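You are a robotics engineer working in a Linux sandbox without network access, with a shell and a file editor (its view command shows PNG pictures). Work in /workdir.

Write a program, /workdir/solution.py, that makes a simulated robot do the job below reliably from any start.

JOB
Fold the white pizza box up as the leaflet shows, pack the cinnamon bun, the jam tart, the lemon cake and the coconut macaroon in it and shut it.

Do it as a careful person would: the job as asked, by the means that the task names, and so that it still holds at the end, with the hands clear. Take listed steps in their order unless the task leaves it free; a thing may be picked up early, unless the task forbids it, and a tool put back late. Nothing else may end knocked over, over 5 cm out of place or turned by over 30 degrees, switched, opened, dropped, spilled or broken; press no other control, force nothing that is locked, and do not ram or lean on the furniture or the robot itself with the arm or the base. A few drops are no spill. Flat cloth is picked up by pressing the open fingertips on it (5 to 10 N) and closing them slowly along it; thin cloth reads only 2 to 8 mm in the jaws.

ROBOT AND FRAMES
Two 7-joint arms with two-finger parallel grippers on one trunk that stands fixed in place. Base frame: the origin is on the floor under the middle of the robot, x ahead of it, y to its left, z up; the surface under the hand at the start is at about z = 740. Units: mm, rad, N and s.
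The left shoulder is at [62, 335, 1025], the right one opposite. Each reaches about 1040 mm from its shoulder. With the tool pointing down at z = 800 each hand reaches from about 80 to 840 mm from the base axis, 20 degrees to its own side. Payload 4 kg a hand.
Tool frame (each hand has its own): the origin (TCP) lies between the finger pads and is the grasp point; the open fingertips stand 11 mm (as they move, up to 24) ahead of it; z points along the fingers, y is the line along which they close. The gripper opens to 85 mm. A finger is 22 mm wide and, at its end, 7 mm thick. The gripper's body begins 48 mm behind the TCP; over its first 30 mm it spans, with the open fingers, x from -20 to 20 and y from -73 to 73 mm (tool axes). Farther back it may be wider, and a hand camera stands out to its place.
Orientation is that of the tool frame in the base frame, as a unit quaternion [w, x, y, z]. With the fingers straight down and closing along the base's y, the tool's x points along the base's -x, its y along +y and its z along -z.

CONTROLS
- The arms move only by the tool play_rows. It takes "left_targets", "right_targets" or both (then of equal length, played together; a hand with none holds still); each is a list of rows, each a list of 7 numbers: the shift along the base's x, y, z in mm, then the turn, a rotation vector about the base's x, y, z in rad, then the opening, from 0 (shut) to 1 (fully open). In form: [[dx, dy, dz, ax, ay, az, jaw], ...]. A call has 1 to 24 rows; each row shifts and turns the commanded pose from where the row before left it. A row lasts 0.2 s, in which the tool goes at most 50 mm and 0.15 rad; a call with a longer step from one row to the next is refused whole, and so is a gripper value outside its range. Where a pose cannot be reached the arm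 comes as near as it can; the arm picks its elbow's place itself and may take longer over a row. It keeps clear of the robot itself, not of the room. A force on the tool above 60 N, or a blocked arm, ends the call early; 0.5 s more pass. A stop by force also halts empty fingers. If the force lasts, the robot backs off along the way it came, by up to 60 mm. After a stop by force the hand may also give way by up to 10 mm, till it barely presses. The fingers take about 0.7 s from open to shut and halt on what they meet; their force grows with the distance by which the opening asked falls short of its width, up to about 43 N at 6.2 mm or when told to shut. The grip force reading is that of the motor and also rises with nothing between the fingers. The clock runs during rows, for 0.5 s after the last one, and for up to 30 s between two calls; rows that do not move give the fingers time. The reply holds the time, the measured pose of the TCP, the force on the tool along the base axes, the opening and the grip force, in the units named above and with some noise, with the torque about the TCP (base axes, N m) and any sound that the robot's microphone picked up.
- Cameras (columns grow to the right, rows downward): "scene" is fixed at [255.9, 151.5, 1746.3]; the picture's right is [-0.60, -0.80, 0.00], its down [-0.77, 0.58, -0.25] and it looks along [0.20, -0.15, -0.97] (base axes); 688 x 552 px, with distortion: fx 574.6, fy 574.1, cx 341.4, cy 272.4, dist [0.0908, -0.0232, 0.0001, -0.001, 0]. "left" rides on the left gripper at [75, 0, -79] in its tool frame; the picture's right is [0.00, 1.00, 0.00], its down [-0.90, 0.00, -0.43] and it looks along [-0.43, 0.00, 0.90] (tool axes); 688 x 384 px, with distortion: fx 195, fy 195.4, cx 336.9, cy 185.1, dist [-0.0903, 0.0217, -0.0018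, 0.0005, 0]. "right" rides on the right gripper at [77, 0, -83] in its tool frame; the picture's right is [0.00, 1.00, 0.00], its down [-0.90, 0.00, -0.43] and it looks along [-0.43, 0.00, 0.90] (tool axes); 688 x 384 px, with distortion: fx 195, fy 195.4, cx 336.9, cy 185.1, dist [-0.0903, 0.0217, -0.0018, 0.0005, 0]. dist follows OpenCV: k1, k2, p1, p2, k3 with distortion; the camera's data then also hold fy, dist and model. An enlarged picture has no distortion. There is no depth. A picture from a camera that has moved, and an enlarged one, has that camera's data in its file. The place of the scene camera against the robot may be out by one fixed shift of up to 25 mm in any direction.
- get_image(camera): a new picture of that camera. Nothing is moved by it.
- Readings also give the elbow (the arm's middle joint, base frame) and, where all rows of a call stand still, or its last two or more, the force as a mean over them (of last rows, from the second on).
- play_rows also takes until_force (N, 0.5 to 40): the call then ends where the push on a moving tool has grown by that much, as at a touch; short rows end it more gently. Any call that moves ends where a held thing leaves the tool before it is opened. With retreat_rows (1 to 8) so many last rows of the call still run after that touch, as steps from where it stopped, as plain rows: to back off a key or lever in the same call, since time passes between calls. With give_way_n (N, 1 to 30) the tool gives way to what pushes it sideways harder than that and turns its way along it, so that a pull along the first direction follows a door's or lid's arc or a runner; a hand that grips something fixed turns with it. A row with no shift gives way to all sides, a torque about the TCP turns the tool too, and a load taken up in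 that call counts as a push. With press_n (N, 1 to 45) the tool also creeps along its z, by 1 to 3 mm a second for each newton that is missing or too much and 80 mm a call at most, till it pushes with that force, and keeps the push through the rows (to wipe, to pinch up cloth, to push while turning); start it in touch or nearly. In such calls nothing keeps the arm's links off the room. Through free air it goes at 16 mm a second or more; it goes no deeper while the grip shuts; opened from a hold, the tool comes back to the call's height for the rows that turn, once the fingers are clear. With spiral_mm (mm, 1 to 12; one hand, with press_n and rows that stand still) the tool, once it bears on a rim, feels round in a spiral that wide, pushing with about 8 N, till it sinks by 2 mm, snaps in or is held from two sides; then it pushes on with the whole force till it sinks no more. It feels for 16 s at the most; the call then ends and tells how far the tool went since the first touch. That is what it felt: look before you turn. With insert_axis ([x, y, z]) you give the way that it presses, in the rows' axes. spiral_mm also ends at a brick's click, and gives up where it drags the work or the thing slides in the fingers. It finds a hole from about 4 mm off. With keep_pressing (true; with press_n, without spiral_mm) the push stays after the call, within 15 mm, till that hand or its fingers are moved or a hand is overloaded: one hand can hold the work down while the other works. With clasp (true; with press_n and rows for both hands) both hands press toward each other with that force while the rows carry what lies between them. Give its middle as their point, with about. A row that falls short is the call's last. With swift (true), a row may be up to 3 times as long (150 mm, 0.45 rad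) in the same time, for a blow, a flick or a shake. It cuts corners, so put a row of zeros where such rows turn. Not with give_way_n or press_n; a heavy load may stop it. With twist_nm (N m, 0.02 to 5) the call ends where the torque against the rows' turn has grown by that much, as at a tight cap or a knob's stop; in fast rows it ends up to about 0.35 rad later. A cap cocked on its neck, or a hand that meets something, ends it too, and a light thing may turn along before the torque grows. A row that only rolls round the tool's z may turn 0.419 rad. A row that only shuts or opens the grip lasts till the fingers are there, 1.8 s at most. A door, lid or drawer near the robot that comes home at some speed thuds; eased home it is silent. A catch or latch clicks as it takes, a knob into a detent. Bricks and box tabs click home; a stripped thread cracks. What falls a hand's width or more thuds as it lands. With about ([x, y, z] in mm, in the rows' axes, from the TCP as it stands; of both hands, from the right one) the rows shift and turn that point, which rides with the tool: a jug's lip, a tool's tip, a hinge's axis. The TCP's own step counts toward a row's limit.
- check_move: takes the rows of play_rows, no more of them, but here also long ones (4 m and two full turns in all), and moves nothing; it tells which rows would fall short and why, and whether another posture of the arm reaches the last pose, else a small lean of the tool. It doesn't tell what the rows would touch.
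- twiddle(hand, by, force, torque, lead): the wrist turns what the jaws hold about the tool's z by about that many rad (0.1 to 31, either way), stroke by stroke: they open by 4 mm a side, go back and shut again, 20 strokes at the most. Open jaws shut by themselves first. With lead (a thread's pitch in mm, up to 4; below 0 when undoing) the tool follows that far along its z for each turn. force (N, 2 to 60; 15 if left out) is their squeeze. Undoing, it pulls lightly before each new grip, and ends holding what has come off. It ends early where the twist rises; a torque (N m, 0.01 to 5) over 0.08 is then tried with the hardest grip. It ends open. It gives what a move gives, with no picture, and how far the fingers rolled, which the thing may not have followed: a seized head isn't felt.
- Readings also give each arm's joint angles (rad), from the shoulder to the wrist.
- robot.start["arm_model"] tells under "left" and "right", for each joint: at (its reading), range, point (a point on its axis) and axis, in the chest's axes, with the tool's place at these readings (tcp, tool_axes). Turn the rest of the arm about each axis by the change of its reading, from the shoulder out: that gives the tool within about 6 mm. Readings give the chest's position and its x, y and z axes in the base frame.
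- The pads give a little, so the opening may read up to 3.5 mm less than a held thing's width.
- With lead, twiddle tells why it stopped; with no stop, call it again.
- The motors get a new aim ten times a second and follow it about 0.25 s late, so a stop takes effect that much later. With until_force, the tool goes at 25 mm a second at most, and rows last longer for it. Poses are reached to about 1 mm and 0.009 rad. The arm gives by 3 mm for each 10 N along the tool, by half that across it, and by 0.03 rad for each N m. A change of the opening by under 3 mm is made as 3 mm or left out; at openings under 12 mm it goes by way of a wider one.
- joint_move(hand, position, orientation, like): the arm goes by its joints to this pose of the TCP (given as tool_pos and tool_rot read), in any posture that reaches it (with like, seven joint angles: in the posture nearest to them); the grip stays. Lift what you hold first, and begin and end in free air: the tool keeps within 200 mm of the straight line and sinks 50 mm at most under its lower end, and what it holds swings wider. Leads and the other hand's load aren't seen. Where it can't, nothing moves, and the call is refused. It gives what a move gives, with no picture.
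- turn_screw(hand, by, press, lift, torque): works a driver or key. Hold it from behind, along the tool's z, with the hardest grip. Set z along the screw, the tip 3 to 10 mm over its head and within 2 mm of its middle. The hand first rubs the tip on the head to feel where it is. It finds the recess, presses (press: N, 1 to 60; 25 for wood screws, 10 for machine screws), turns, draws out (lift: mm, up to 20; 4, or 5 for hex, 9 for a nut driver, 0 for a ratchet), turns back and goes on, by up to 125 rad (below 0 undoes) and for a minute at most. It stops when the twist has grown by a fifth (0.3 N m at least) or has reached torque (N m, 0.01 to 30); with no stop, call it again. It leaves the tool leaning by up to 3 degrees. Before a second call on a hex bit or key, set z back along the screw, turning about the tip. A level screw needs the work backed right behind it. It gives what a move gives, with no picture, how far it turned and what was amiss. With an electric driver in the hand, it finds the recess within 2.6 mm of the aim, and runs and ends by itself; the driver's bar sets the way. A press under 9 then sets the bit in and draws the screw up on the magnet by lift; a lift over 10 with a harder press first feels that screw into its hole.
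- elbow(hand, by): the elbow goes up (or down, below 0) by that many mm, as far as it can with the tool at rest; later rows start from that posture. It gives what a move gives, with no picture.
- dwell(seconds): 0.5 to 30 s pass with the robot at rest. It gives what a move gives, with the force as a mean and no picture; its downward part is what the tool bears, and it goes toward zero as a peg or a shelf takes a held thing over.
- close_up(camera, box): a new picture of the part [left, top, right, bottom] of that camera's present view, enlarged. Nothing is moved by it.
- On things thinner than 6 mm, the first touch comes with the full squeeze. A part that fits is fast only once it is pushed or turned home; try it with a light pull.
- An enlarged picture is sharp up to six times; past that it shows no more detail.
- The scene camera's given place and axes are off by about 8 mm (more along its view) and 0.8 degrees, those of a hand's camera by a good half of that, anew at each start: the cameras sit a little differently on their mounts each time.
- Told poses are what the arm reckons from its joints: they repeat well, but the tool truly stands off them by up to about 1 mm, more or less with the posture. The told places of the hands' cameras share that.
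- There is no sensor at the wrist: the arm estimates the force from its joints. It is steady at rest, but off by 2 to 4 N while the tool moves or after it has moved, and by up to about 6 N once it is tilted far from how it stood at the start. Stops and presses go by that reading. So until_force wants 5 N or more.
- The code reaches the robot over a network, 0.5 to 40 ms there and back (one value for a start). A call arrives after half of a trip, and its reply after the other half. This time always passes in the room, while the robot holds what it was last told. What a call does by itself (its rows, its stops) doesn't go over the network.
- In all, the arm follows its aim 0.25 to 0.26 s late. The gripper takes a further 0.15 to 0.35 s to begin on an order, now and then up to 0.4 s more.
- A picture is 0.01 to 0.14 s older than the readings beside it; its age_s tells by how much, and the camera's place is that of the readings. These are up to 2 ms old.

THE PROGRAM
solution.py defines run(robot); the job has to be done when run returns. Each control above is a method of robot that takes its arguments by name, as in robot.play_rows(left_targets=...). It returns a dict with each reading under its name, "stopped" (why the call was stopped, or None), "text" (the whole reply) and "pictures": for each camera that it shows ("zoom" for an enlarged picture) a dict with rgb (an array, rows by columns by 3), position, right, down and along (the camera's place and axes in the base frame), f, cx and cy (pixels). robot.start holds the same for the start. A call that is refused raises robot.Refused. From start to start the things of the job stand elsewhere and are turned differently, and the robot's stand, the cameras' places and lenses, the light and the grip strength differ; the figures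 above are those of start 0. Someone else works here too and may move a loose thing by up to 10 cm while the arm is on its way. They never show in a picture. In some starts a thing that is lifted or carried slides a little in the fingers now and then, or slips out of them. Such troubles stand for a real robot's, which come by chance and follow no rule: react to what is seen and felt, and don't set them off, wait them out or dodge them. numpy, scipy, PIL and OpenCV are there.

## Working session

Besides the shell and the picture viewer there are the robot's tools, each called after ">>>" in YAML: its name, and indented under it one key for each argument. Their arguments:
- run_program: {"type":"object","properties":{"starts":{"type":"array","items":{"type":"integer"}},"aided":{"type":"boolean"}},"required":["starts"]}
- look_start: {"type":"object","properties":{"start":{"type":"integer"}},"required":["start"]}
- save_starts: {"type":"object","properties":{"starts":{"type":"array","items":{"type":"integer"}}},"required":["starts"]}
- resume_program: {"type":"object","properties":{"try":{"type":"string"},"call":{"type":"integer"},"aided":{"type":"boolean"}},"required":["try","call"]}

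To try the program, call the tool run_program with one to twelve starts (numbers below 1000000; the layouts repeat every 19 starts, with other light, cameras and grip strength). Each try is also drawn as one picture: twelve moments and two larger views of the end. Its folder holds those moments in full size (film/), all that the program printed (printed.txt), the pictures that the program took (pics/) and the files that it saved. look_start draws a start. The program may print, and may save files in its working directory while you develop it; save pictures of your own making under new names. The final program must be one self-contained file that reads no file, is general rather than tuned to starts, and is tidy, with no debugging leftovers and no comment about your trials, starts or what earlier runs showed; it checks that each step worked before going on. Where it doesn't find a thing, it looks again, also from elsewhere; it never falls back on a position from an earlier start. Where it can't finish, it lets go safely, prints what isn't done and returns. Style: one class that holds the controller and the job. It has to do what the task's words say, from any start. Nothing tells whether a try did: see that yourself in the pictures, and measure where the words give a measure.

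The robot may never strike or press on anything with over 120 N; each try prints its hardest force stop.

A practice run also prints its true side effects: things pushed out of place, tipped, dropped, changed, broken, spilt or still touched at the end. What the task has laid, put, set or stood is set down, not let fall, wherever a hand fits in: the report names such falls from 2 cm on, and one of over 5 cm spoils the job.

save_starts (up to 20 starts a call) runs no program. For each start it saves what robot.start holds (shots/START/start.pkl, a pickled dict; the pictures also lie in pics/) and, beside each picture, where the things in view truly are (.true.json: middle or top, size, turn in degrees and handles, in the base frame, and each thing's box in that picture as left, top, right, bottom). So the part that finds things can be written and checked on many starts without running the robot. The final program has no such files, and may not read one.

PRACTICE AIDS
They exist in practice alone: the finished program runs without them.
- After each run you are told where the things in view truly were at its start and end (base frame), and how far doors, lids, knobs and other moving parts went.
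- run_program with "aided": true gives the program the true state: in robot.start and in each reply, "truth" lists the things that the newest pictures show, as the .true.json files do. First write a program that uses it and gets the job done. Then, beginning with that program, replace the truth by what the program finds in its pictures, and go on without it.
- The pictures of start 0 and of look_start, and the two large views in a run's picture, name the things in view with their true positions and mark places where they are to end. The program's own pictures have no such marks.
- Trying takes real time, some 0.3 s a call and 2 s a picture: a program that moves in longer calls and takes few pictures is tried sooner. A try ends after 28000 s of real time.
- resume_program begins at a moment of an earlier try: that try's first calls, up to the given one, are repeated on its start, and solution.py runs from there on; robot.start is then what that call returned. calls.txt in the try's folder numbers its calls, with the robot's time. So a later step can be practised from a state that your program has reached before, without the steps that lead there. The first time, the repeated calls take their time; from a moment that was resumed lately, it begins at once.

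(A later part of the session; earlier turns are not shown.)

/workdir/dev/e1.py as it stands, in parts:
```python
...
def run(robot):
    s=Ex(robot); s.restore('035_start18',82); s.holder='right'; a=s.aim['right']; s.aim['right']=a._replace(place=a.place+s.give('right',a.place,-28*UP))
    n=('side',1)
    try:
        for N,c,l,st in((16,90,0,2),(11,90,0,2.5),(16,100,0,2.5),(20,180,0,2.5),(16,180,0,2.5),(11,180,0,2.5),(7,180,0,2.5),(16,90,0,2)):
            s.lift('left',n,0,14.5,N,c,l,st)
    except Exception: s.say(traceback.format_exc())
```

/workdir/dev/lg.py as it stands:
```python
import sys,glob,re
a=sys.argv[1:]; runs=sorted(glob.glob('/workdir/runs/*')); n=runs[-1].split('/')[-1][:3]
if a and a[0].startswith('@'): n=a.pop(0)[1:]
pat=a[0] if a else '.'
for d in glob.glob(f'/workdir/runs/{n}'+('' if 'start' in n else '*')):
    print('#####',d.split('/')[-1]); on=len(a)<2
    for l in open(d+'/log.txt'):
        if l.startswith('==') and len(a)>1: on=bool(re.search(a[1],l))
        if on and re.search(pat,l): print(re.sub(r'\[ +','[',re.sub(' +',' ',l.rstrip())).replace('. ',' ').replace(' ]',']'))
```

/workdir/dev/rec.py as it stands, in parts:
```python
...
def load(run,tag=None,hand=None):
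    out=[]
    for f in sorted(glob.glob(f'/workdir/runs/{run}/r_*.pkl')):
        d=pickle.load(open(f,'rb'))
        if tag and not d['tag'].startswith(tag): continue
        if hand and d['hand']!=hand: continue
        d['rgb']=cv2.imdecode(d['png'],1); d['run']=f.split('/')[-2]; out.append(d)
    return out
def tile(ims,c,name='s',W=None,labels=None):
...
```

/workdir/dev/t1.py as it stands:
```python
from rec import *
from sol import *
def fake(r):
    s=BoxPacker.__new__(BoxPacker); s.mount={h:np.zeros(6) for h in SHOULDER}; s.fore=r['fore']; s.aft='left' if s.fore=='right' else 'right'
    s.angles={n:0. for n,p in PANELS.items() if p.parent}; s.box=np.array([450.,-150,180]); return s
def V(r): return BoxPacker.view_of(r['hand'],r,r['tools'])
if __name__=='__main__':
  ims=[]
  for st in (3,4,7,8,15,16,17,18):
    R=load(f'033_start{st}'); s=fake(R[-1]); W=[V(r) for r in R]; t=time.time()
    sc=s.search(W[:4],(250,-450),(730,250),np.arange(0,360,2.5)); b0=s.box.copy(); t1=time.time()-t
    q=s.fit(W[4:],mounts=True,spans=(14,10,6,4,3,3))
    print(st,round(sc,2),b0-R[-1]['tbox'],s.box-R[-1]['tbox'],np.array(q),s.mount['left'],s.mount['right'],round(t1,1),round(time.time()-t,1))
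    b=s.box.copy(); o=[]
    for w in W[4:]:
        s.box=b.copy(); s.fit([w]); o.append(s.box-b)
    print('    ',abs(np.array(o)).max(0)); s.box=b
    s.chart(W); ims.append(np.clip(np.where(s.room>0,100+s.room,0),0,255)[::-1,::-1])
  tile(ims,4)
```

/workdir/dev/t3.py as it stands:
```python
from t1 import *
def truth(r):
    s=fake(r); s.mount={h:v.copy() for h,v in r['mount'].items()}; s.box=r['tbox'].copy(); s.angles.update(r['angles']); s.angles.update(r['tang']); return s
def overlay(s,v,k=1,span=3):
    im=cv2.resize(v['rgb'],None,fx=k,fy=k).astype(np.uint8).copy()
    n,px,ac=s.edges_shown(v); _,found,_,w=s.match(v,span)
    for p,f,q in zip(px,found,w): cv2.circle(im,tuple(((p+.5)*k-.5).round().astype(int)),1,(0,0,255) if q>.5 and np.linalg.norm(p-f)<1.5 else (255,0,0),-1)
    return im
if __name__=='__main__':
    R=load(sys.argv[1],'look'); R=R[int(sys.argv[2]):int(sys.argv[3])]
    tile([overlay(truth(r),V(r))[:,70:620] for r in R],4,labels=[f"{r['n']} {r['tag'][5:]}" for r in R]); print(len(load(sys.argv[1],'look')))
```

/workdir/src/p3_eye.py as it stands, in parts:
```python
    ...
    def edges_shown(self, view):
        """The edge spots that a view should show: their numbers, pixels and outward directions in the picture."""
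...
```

View /workdir/pics/s.png

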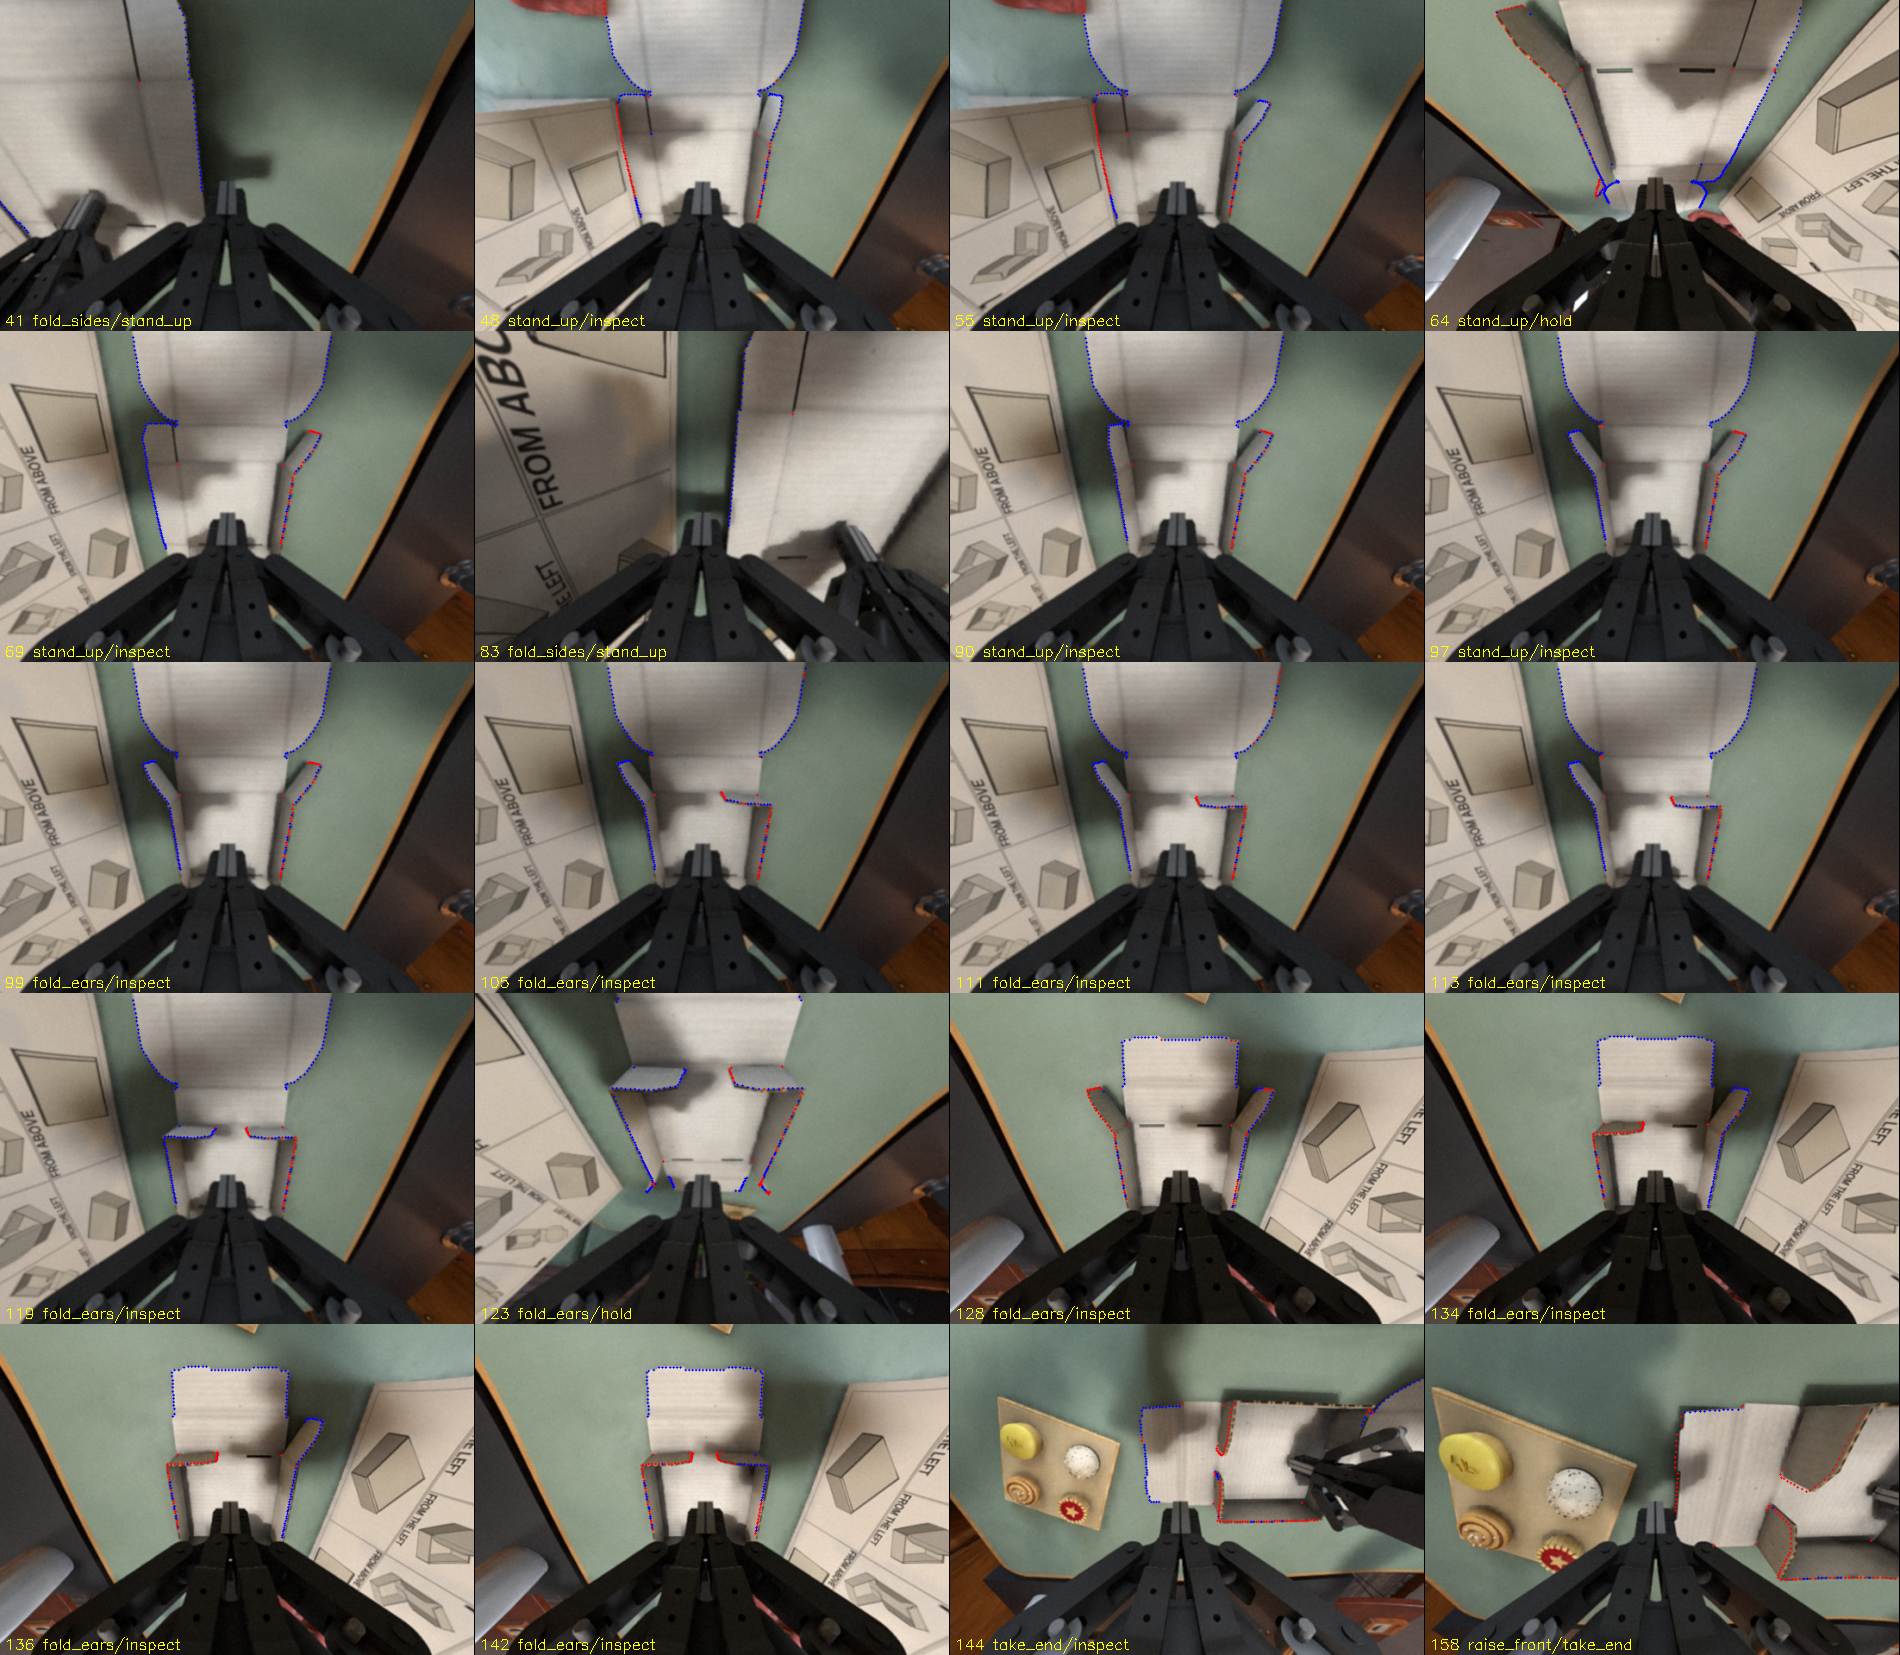

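```bash
cd /workdir/dev; python3 - <<'E'
from t3 import *
R={r['n']:r for r in load('035_start3')}; Q={r['n']:r for r in load('035_start18')}; P={r['n']:r for r in load('035_start8')}
ims=[]
for r,x,y in((R[142],240,130),(R[119],240,130),(R[144],340,70),(Q[56],240,100),(P[83],240,100),(R[158],380,90)):
    s=truth(r); v=V(r); k=4; im=cv2.resize(r['rgb'][y:y+130,x:x+210],None,fx=k,fy=k,interpolation=cv2.INTER_CUBIC)
    n,px,ac=s.edges_shown(v)
    for p in px[::2]: cv2.circle(im,tuple(((p-[x,y]+.5)*k-.5).round().astype(int)),1,(255,0,0),-1)
    ims.append(im)
tile(ims,2)
E
```

```text
(no output)
```

View /workdir/pics/s.png

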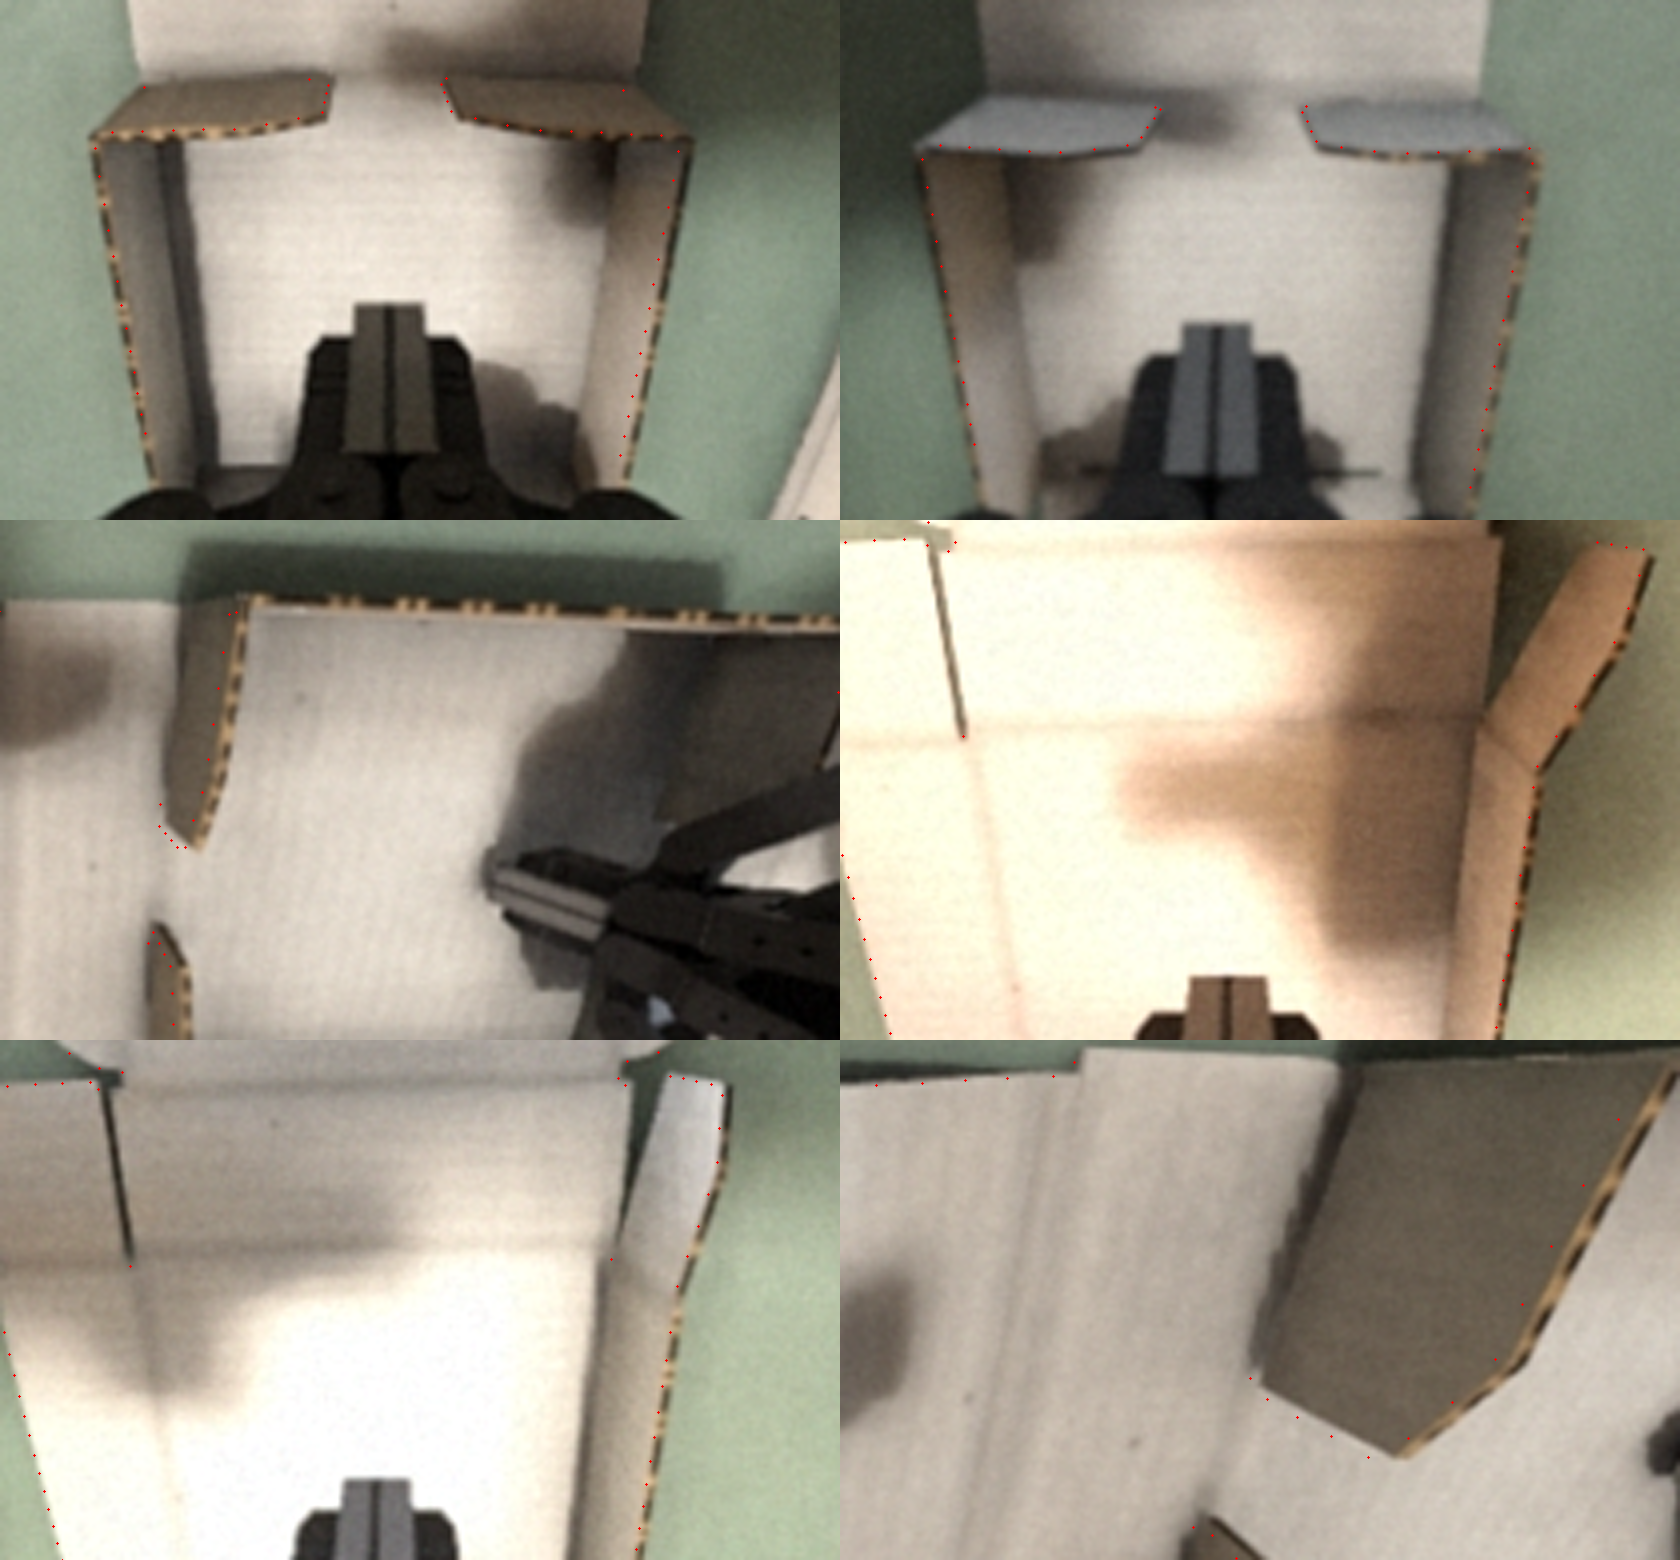

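```bash
cd /workdir/dev; python3 - <<'E'
from t3 import *
R=[r for r in load('035_start3') if r['n']>160 and (r['tag'].startswith('look') or r['tag'] in('ajar','in','shut')) and r['n'] not in (324,)]
tile([overlay(truth(r),V(r))[:,70:620] for r in R],5,labels=[f"{r['n']} {r['tag'][-22:]}" for r in R])
E
python3 lg.py @035_start3 '.' 'fold_ears|fold_front|fold_back|fold_lid|shut' | grep -v '|' | cut -c1-150
```

```text
##### 035_start3
== fold_ears call 97 t 157.8
99 look box(0.0,0.0,0.0)
101 ear r[41.8 45.2 8.7] P[2 -2 -1] box(0.0,0.0,0.0) nS87 nBE152
105 look box(-0.0,0.1,0.0) nS85 nBE85
107 ear r[45.3 42.1 9.1] P[2 0 0] box(-0.1,-0.0,-0.0) nS86 nBE158
111 look box(-0.1,-0.0,-0.0) nBE92
113 look box(0.0,0.0,0.0)
115 ear r[-45.3 45.3 9] P[0 -2 -2] box(0.0,-0.1,-0.0) fS88 fBE156
119 look box(0.0,0.0,0.0) fS83 fBE92
123 look box(0.6,-0.1,0.2)
126 hold r[-0.7 31.3 6.2] P[0 -1 -25] box(0.0,0.0,0.0)
128 look box(0.1,0.0,-0.1)
130 ear l[39.5 -48.6 8.6] P[1 1 -4] box(-0.7,0.1,-0.1) nS92 nFE151
134 look box(-0.7,0.1,-0.1) nS90 nFE88
136 look box(0.0,0.0,0.0)
138 ear l[-38 -49.3 8.5] P[1 3 -5] box(0.1,0.1,0.1) fS92 fFE150
142 look box(0.0,0.0,0.0) fS88 fFE87
== fold_front call 142 t 244.2
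144 look box(0.1,-0.0,-0.0)
148 push l[1.1 -188.5 -0.3] P[1 16 -2] r[-0.8 31.1 6] P[0 -7 -34] box(0.0,0.0,0.0)
158 look box(-0.1,0.4,0.1) IW18
160 scoop l[1.2 -139.2 14.3] P[2 -4 -1] w2.9/32.7 box(-0.0,0.1,-0.0) FW7 WT10 IW42
161 hoist l[1 -77.8 69.9] P[0 13 7] w2.9/32.4 box(-0.2,1.1,-0.1 tilt2) FW91 WT-0 IW-1 BW2 nFE97 fFE96
165 look box(-0.4,1.5,0.1) FW50 IW11 BW0 nFE88 fFE87
167 over l[0.4 -41.1 55.8] P[-1 3 -4] box(-0.0,0.0,-0.0) FW90 WT43 IW47 nFE90 fFE90
168 down l[0.5 -44.5 34.1] P[1 1 -3] box(-0.0,0.2,-0.0) WT79
172 look box(-0.0,-0.0,-0.0) FW51 WT47 IW24 nFE88 fFE87
175 hook l[1 -68.1 61.8] P[-1 4 -2] w46.4/0.3 box(-0.0,0.2,-0.0) FW90 fFE90
176 roll l[1.5 -62 45.2] P[-1 5 -3] w44.0/1.9 box(-0.0,0.0,-0.0) WT60 IW28 nFE90
177 roll l[0.9 -67.5 32] P[0 3 -6] w30.4/2.9 box(-0.0,0.0,-0.0) WT89 IW40 fS89
178 roll l[0.6 -71.8 28.6] P[-2 6 -12] w21.6/5.7 box(-0.3,0.0,0.1) WT97 IW52
179 deep l[-0.8 -71.4 19.4] P[0 5 -14] w22.1/8.0 box(-0.3,0.0,0.1) IW59
182 squeezed l[-1 -73.4 19.2] P[2 0 -10] w20.0/31.5 box(-0.3,0.2,0.1) WT93 IW67
185 cage l[-40.6 -78.2 13.6] P[-4 3 -6] w9.1/11.4 box(-0.7,-0.1,-0.2) WT75 IW106
 ! 188 play_rows ['stages', 'fold_front', 'press_tabs'] ['heard: click, click']
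188 press l[-44 -77.1 12.6] P[0 1 -4] w9.6/11.7 r[43.8 -81.8 56.5] P[0 -1 -22] box(-3.8,1.1,-0.3) WT82 IW98
189 press l[-43.9 -77.2 11.3] P[1 -1 -2] w9.6/11.2 r[43.6 -80.4 54] P[1 -2 -32] box(-3.8,1.0,-0.3) WT95 IW86
190 press l[-43.9 -77.2 11.3] P[1 -1 -3] w9.6/11.1 r[43.9 -79.1 53.3] P[2 -4 -40] box(-3.8,0.8,-0.3)
191 press l[-43.9 -77.4 11.3] P[1 0 -2] w9.6/11.6 r[44 -78.5 52.3] P[2 -6 -49] box(-3.8,0.8,-0.3)
196 slid [464.8 -167.5 179.9] [474.8 -77.5 177] l[-44.1 -77.5 11] P[-1 1 -3] w9.6/11.8 box(-4.5,1.2,0.1)
199 look box(-4.2,0.5,0.1) WT93
== fold_back call 199 t 345.5
201 look box(0.0,-0.1,0.0)
204 hold l[2.8 167.7 6.6] P[0 0 -26] box(0.0,0.0,0.0)
206 look box(0.0,0.0,0.0)
210 push l[2.7 167.7 6.5] P[0 7 -31] r[-1 329.4 -0.6] P[0 -15 -3] box(0.0,0.0,0.0)
220 look box(0.0,0.0,0.0) FL28
222 scoop r[-1.2 291.3 14.2] P[2 -2 -1] w2.9/32.9 box(0.0,0.0,0.0) FL60
225 look box(0.7,-1.1,0.2)
228 hold l[3.3 -19.9 6.7] P[1 -2 -29] box(0.0,0.0,0.0)
229 hoist l[3.3 -20 6.7] P[1 -2 -29] r[-0.9 80.7 218.4] P[1 -1 1] w2.9/32.2 box(0.1,0.0,-0.1) BW84 LID8 FL-2
232 flap l[3.3 -20.1 6.7] P[2 -3 -26] r[-1.3 278.2 16.1] P[1 -3 -5] w2.9/32.7 box(-0.0,25.3,0.0) LID-1 FL110
237 look box(1.9,-1.6,0.4) BW1 FL70
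240 hold l[2.6 168.5 6.6] P[0 -1 -26] box(0.3,0.0,0.1 tilt1)
== fold_lid call 242 t 412.4
244 look box(0.3,0.0,0.1 tilt1) FL62
248 push l[1.3 167.7 6.5] P[6 1 -33] r[115.3 198.1 -0.2] P[-15 1 -2] box(1.0,-1.0,0.8 tilt1)
256 look box(1.2,-0.8,1.0 tilt1) nW20
258 bent r[46.2 201.5 15.6] P[-2 0 -3] box(-0.4,-0.0,0.3 tilt1) nW163
263 look box(-0.4,-0.0,0.3 tilt1) nW96
265 look box(0.0,0.0,0.0 tilt1)
269 push l[3 168.1 6.5] P[-7 0 -31] r[-117.6 196 -0.4] P[16 0 -2] box(-0.0,0.0,-0.1 tilt1)
278 look box(-0.0,0.0,-0.1 tilt1) fW20
280 bent r[-47.7 202.3 16] P[5 0 -2] box(0.1,0.0,-0.2 tilt1) fW162
285 look box(0.0,0.2,-0.3 tilt1) fW95
287 look box(-0.1,0.2,-0.1 tilt1)
289 pinch r[-0.8 287.7 12.5] P[1 -3 0] w2.9/32.9 box(0.0,-0.0,0.1 tilt1) FL70
292 look box(-0.2,-0.6,0.1 tilt1)
295 hold l[2.7 -19.7 6.6] P[2 -3 -28] box(0.1,-0.2,0.0)
296 hoist l[2.7 -19.7 6.6] P[2 -3 -28] r[-0.5 173.1 189] P[-1 2 4] w2.9/32.2 box(0.0,-14.9,0.1) LID5 FL55
300 rel box(-0.1,-0.5,0.1) BW10
302 creased r[-1.5 30.4 177.2] P[1 -1 0] box(0.2,-36.3,-0.1) LID22 FL62
== shut call 368 t 607.3
371 look box(0.0,0.0,0.0)
374 push l[0.1 -91.4 32.5] P[1 2 -2] r[-1.1 19.7 80.7] P[0 -1 -1] box(-0.1,0.9,0.2) BW90 LID65
378 tuck l[0.4 -78.3 55.8] P[1 3 -2] r[-0.5 52.3 53.5] P[1 -3 -3] w85.1/1.3 box(-0.2,0.2,0.1) FL98
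379 in l[-0.1 -78.8 56] P[1 3 -1] r[-0.9 49.5 46.2] P[0 -2 -6] w80.8/1.8 box(-0.6,-0.6,-0.2) LID78 FL107
382 down r[-0.3 48.4 38.1] P[1 -2 -1] w76.8/0.5 box(0.2,-1.9,-0.3) BW88 LID92 FL88
387 look box(0.2,-1.9,-0.3)
391 end box(0.0,0.0,-0.1)
real 1556 sim 665.0
```

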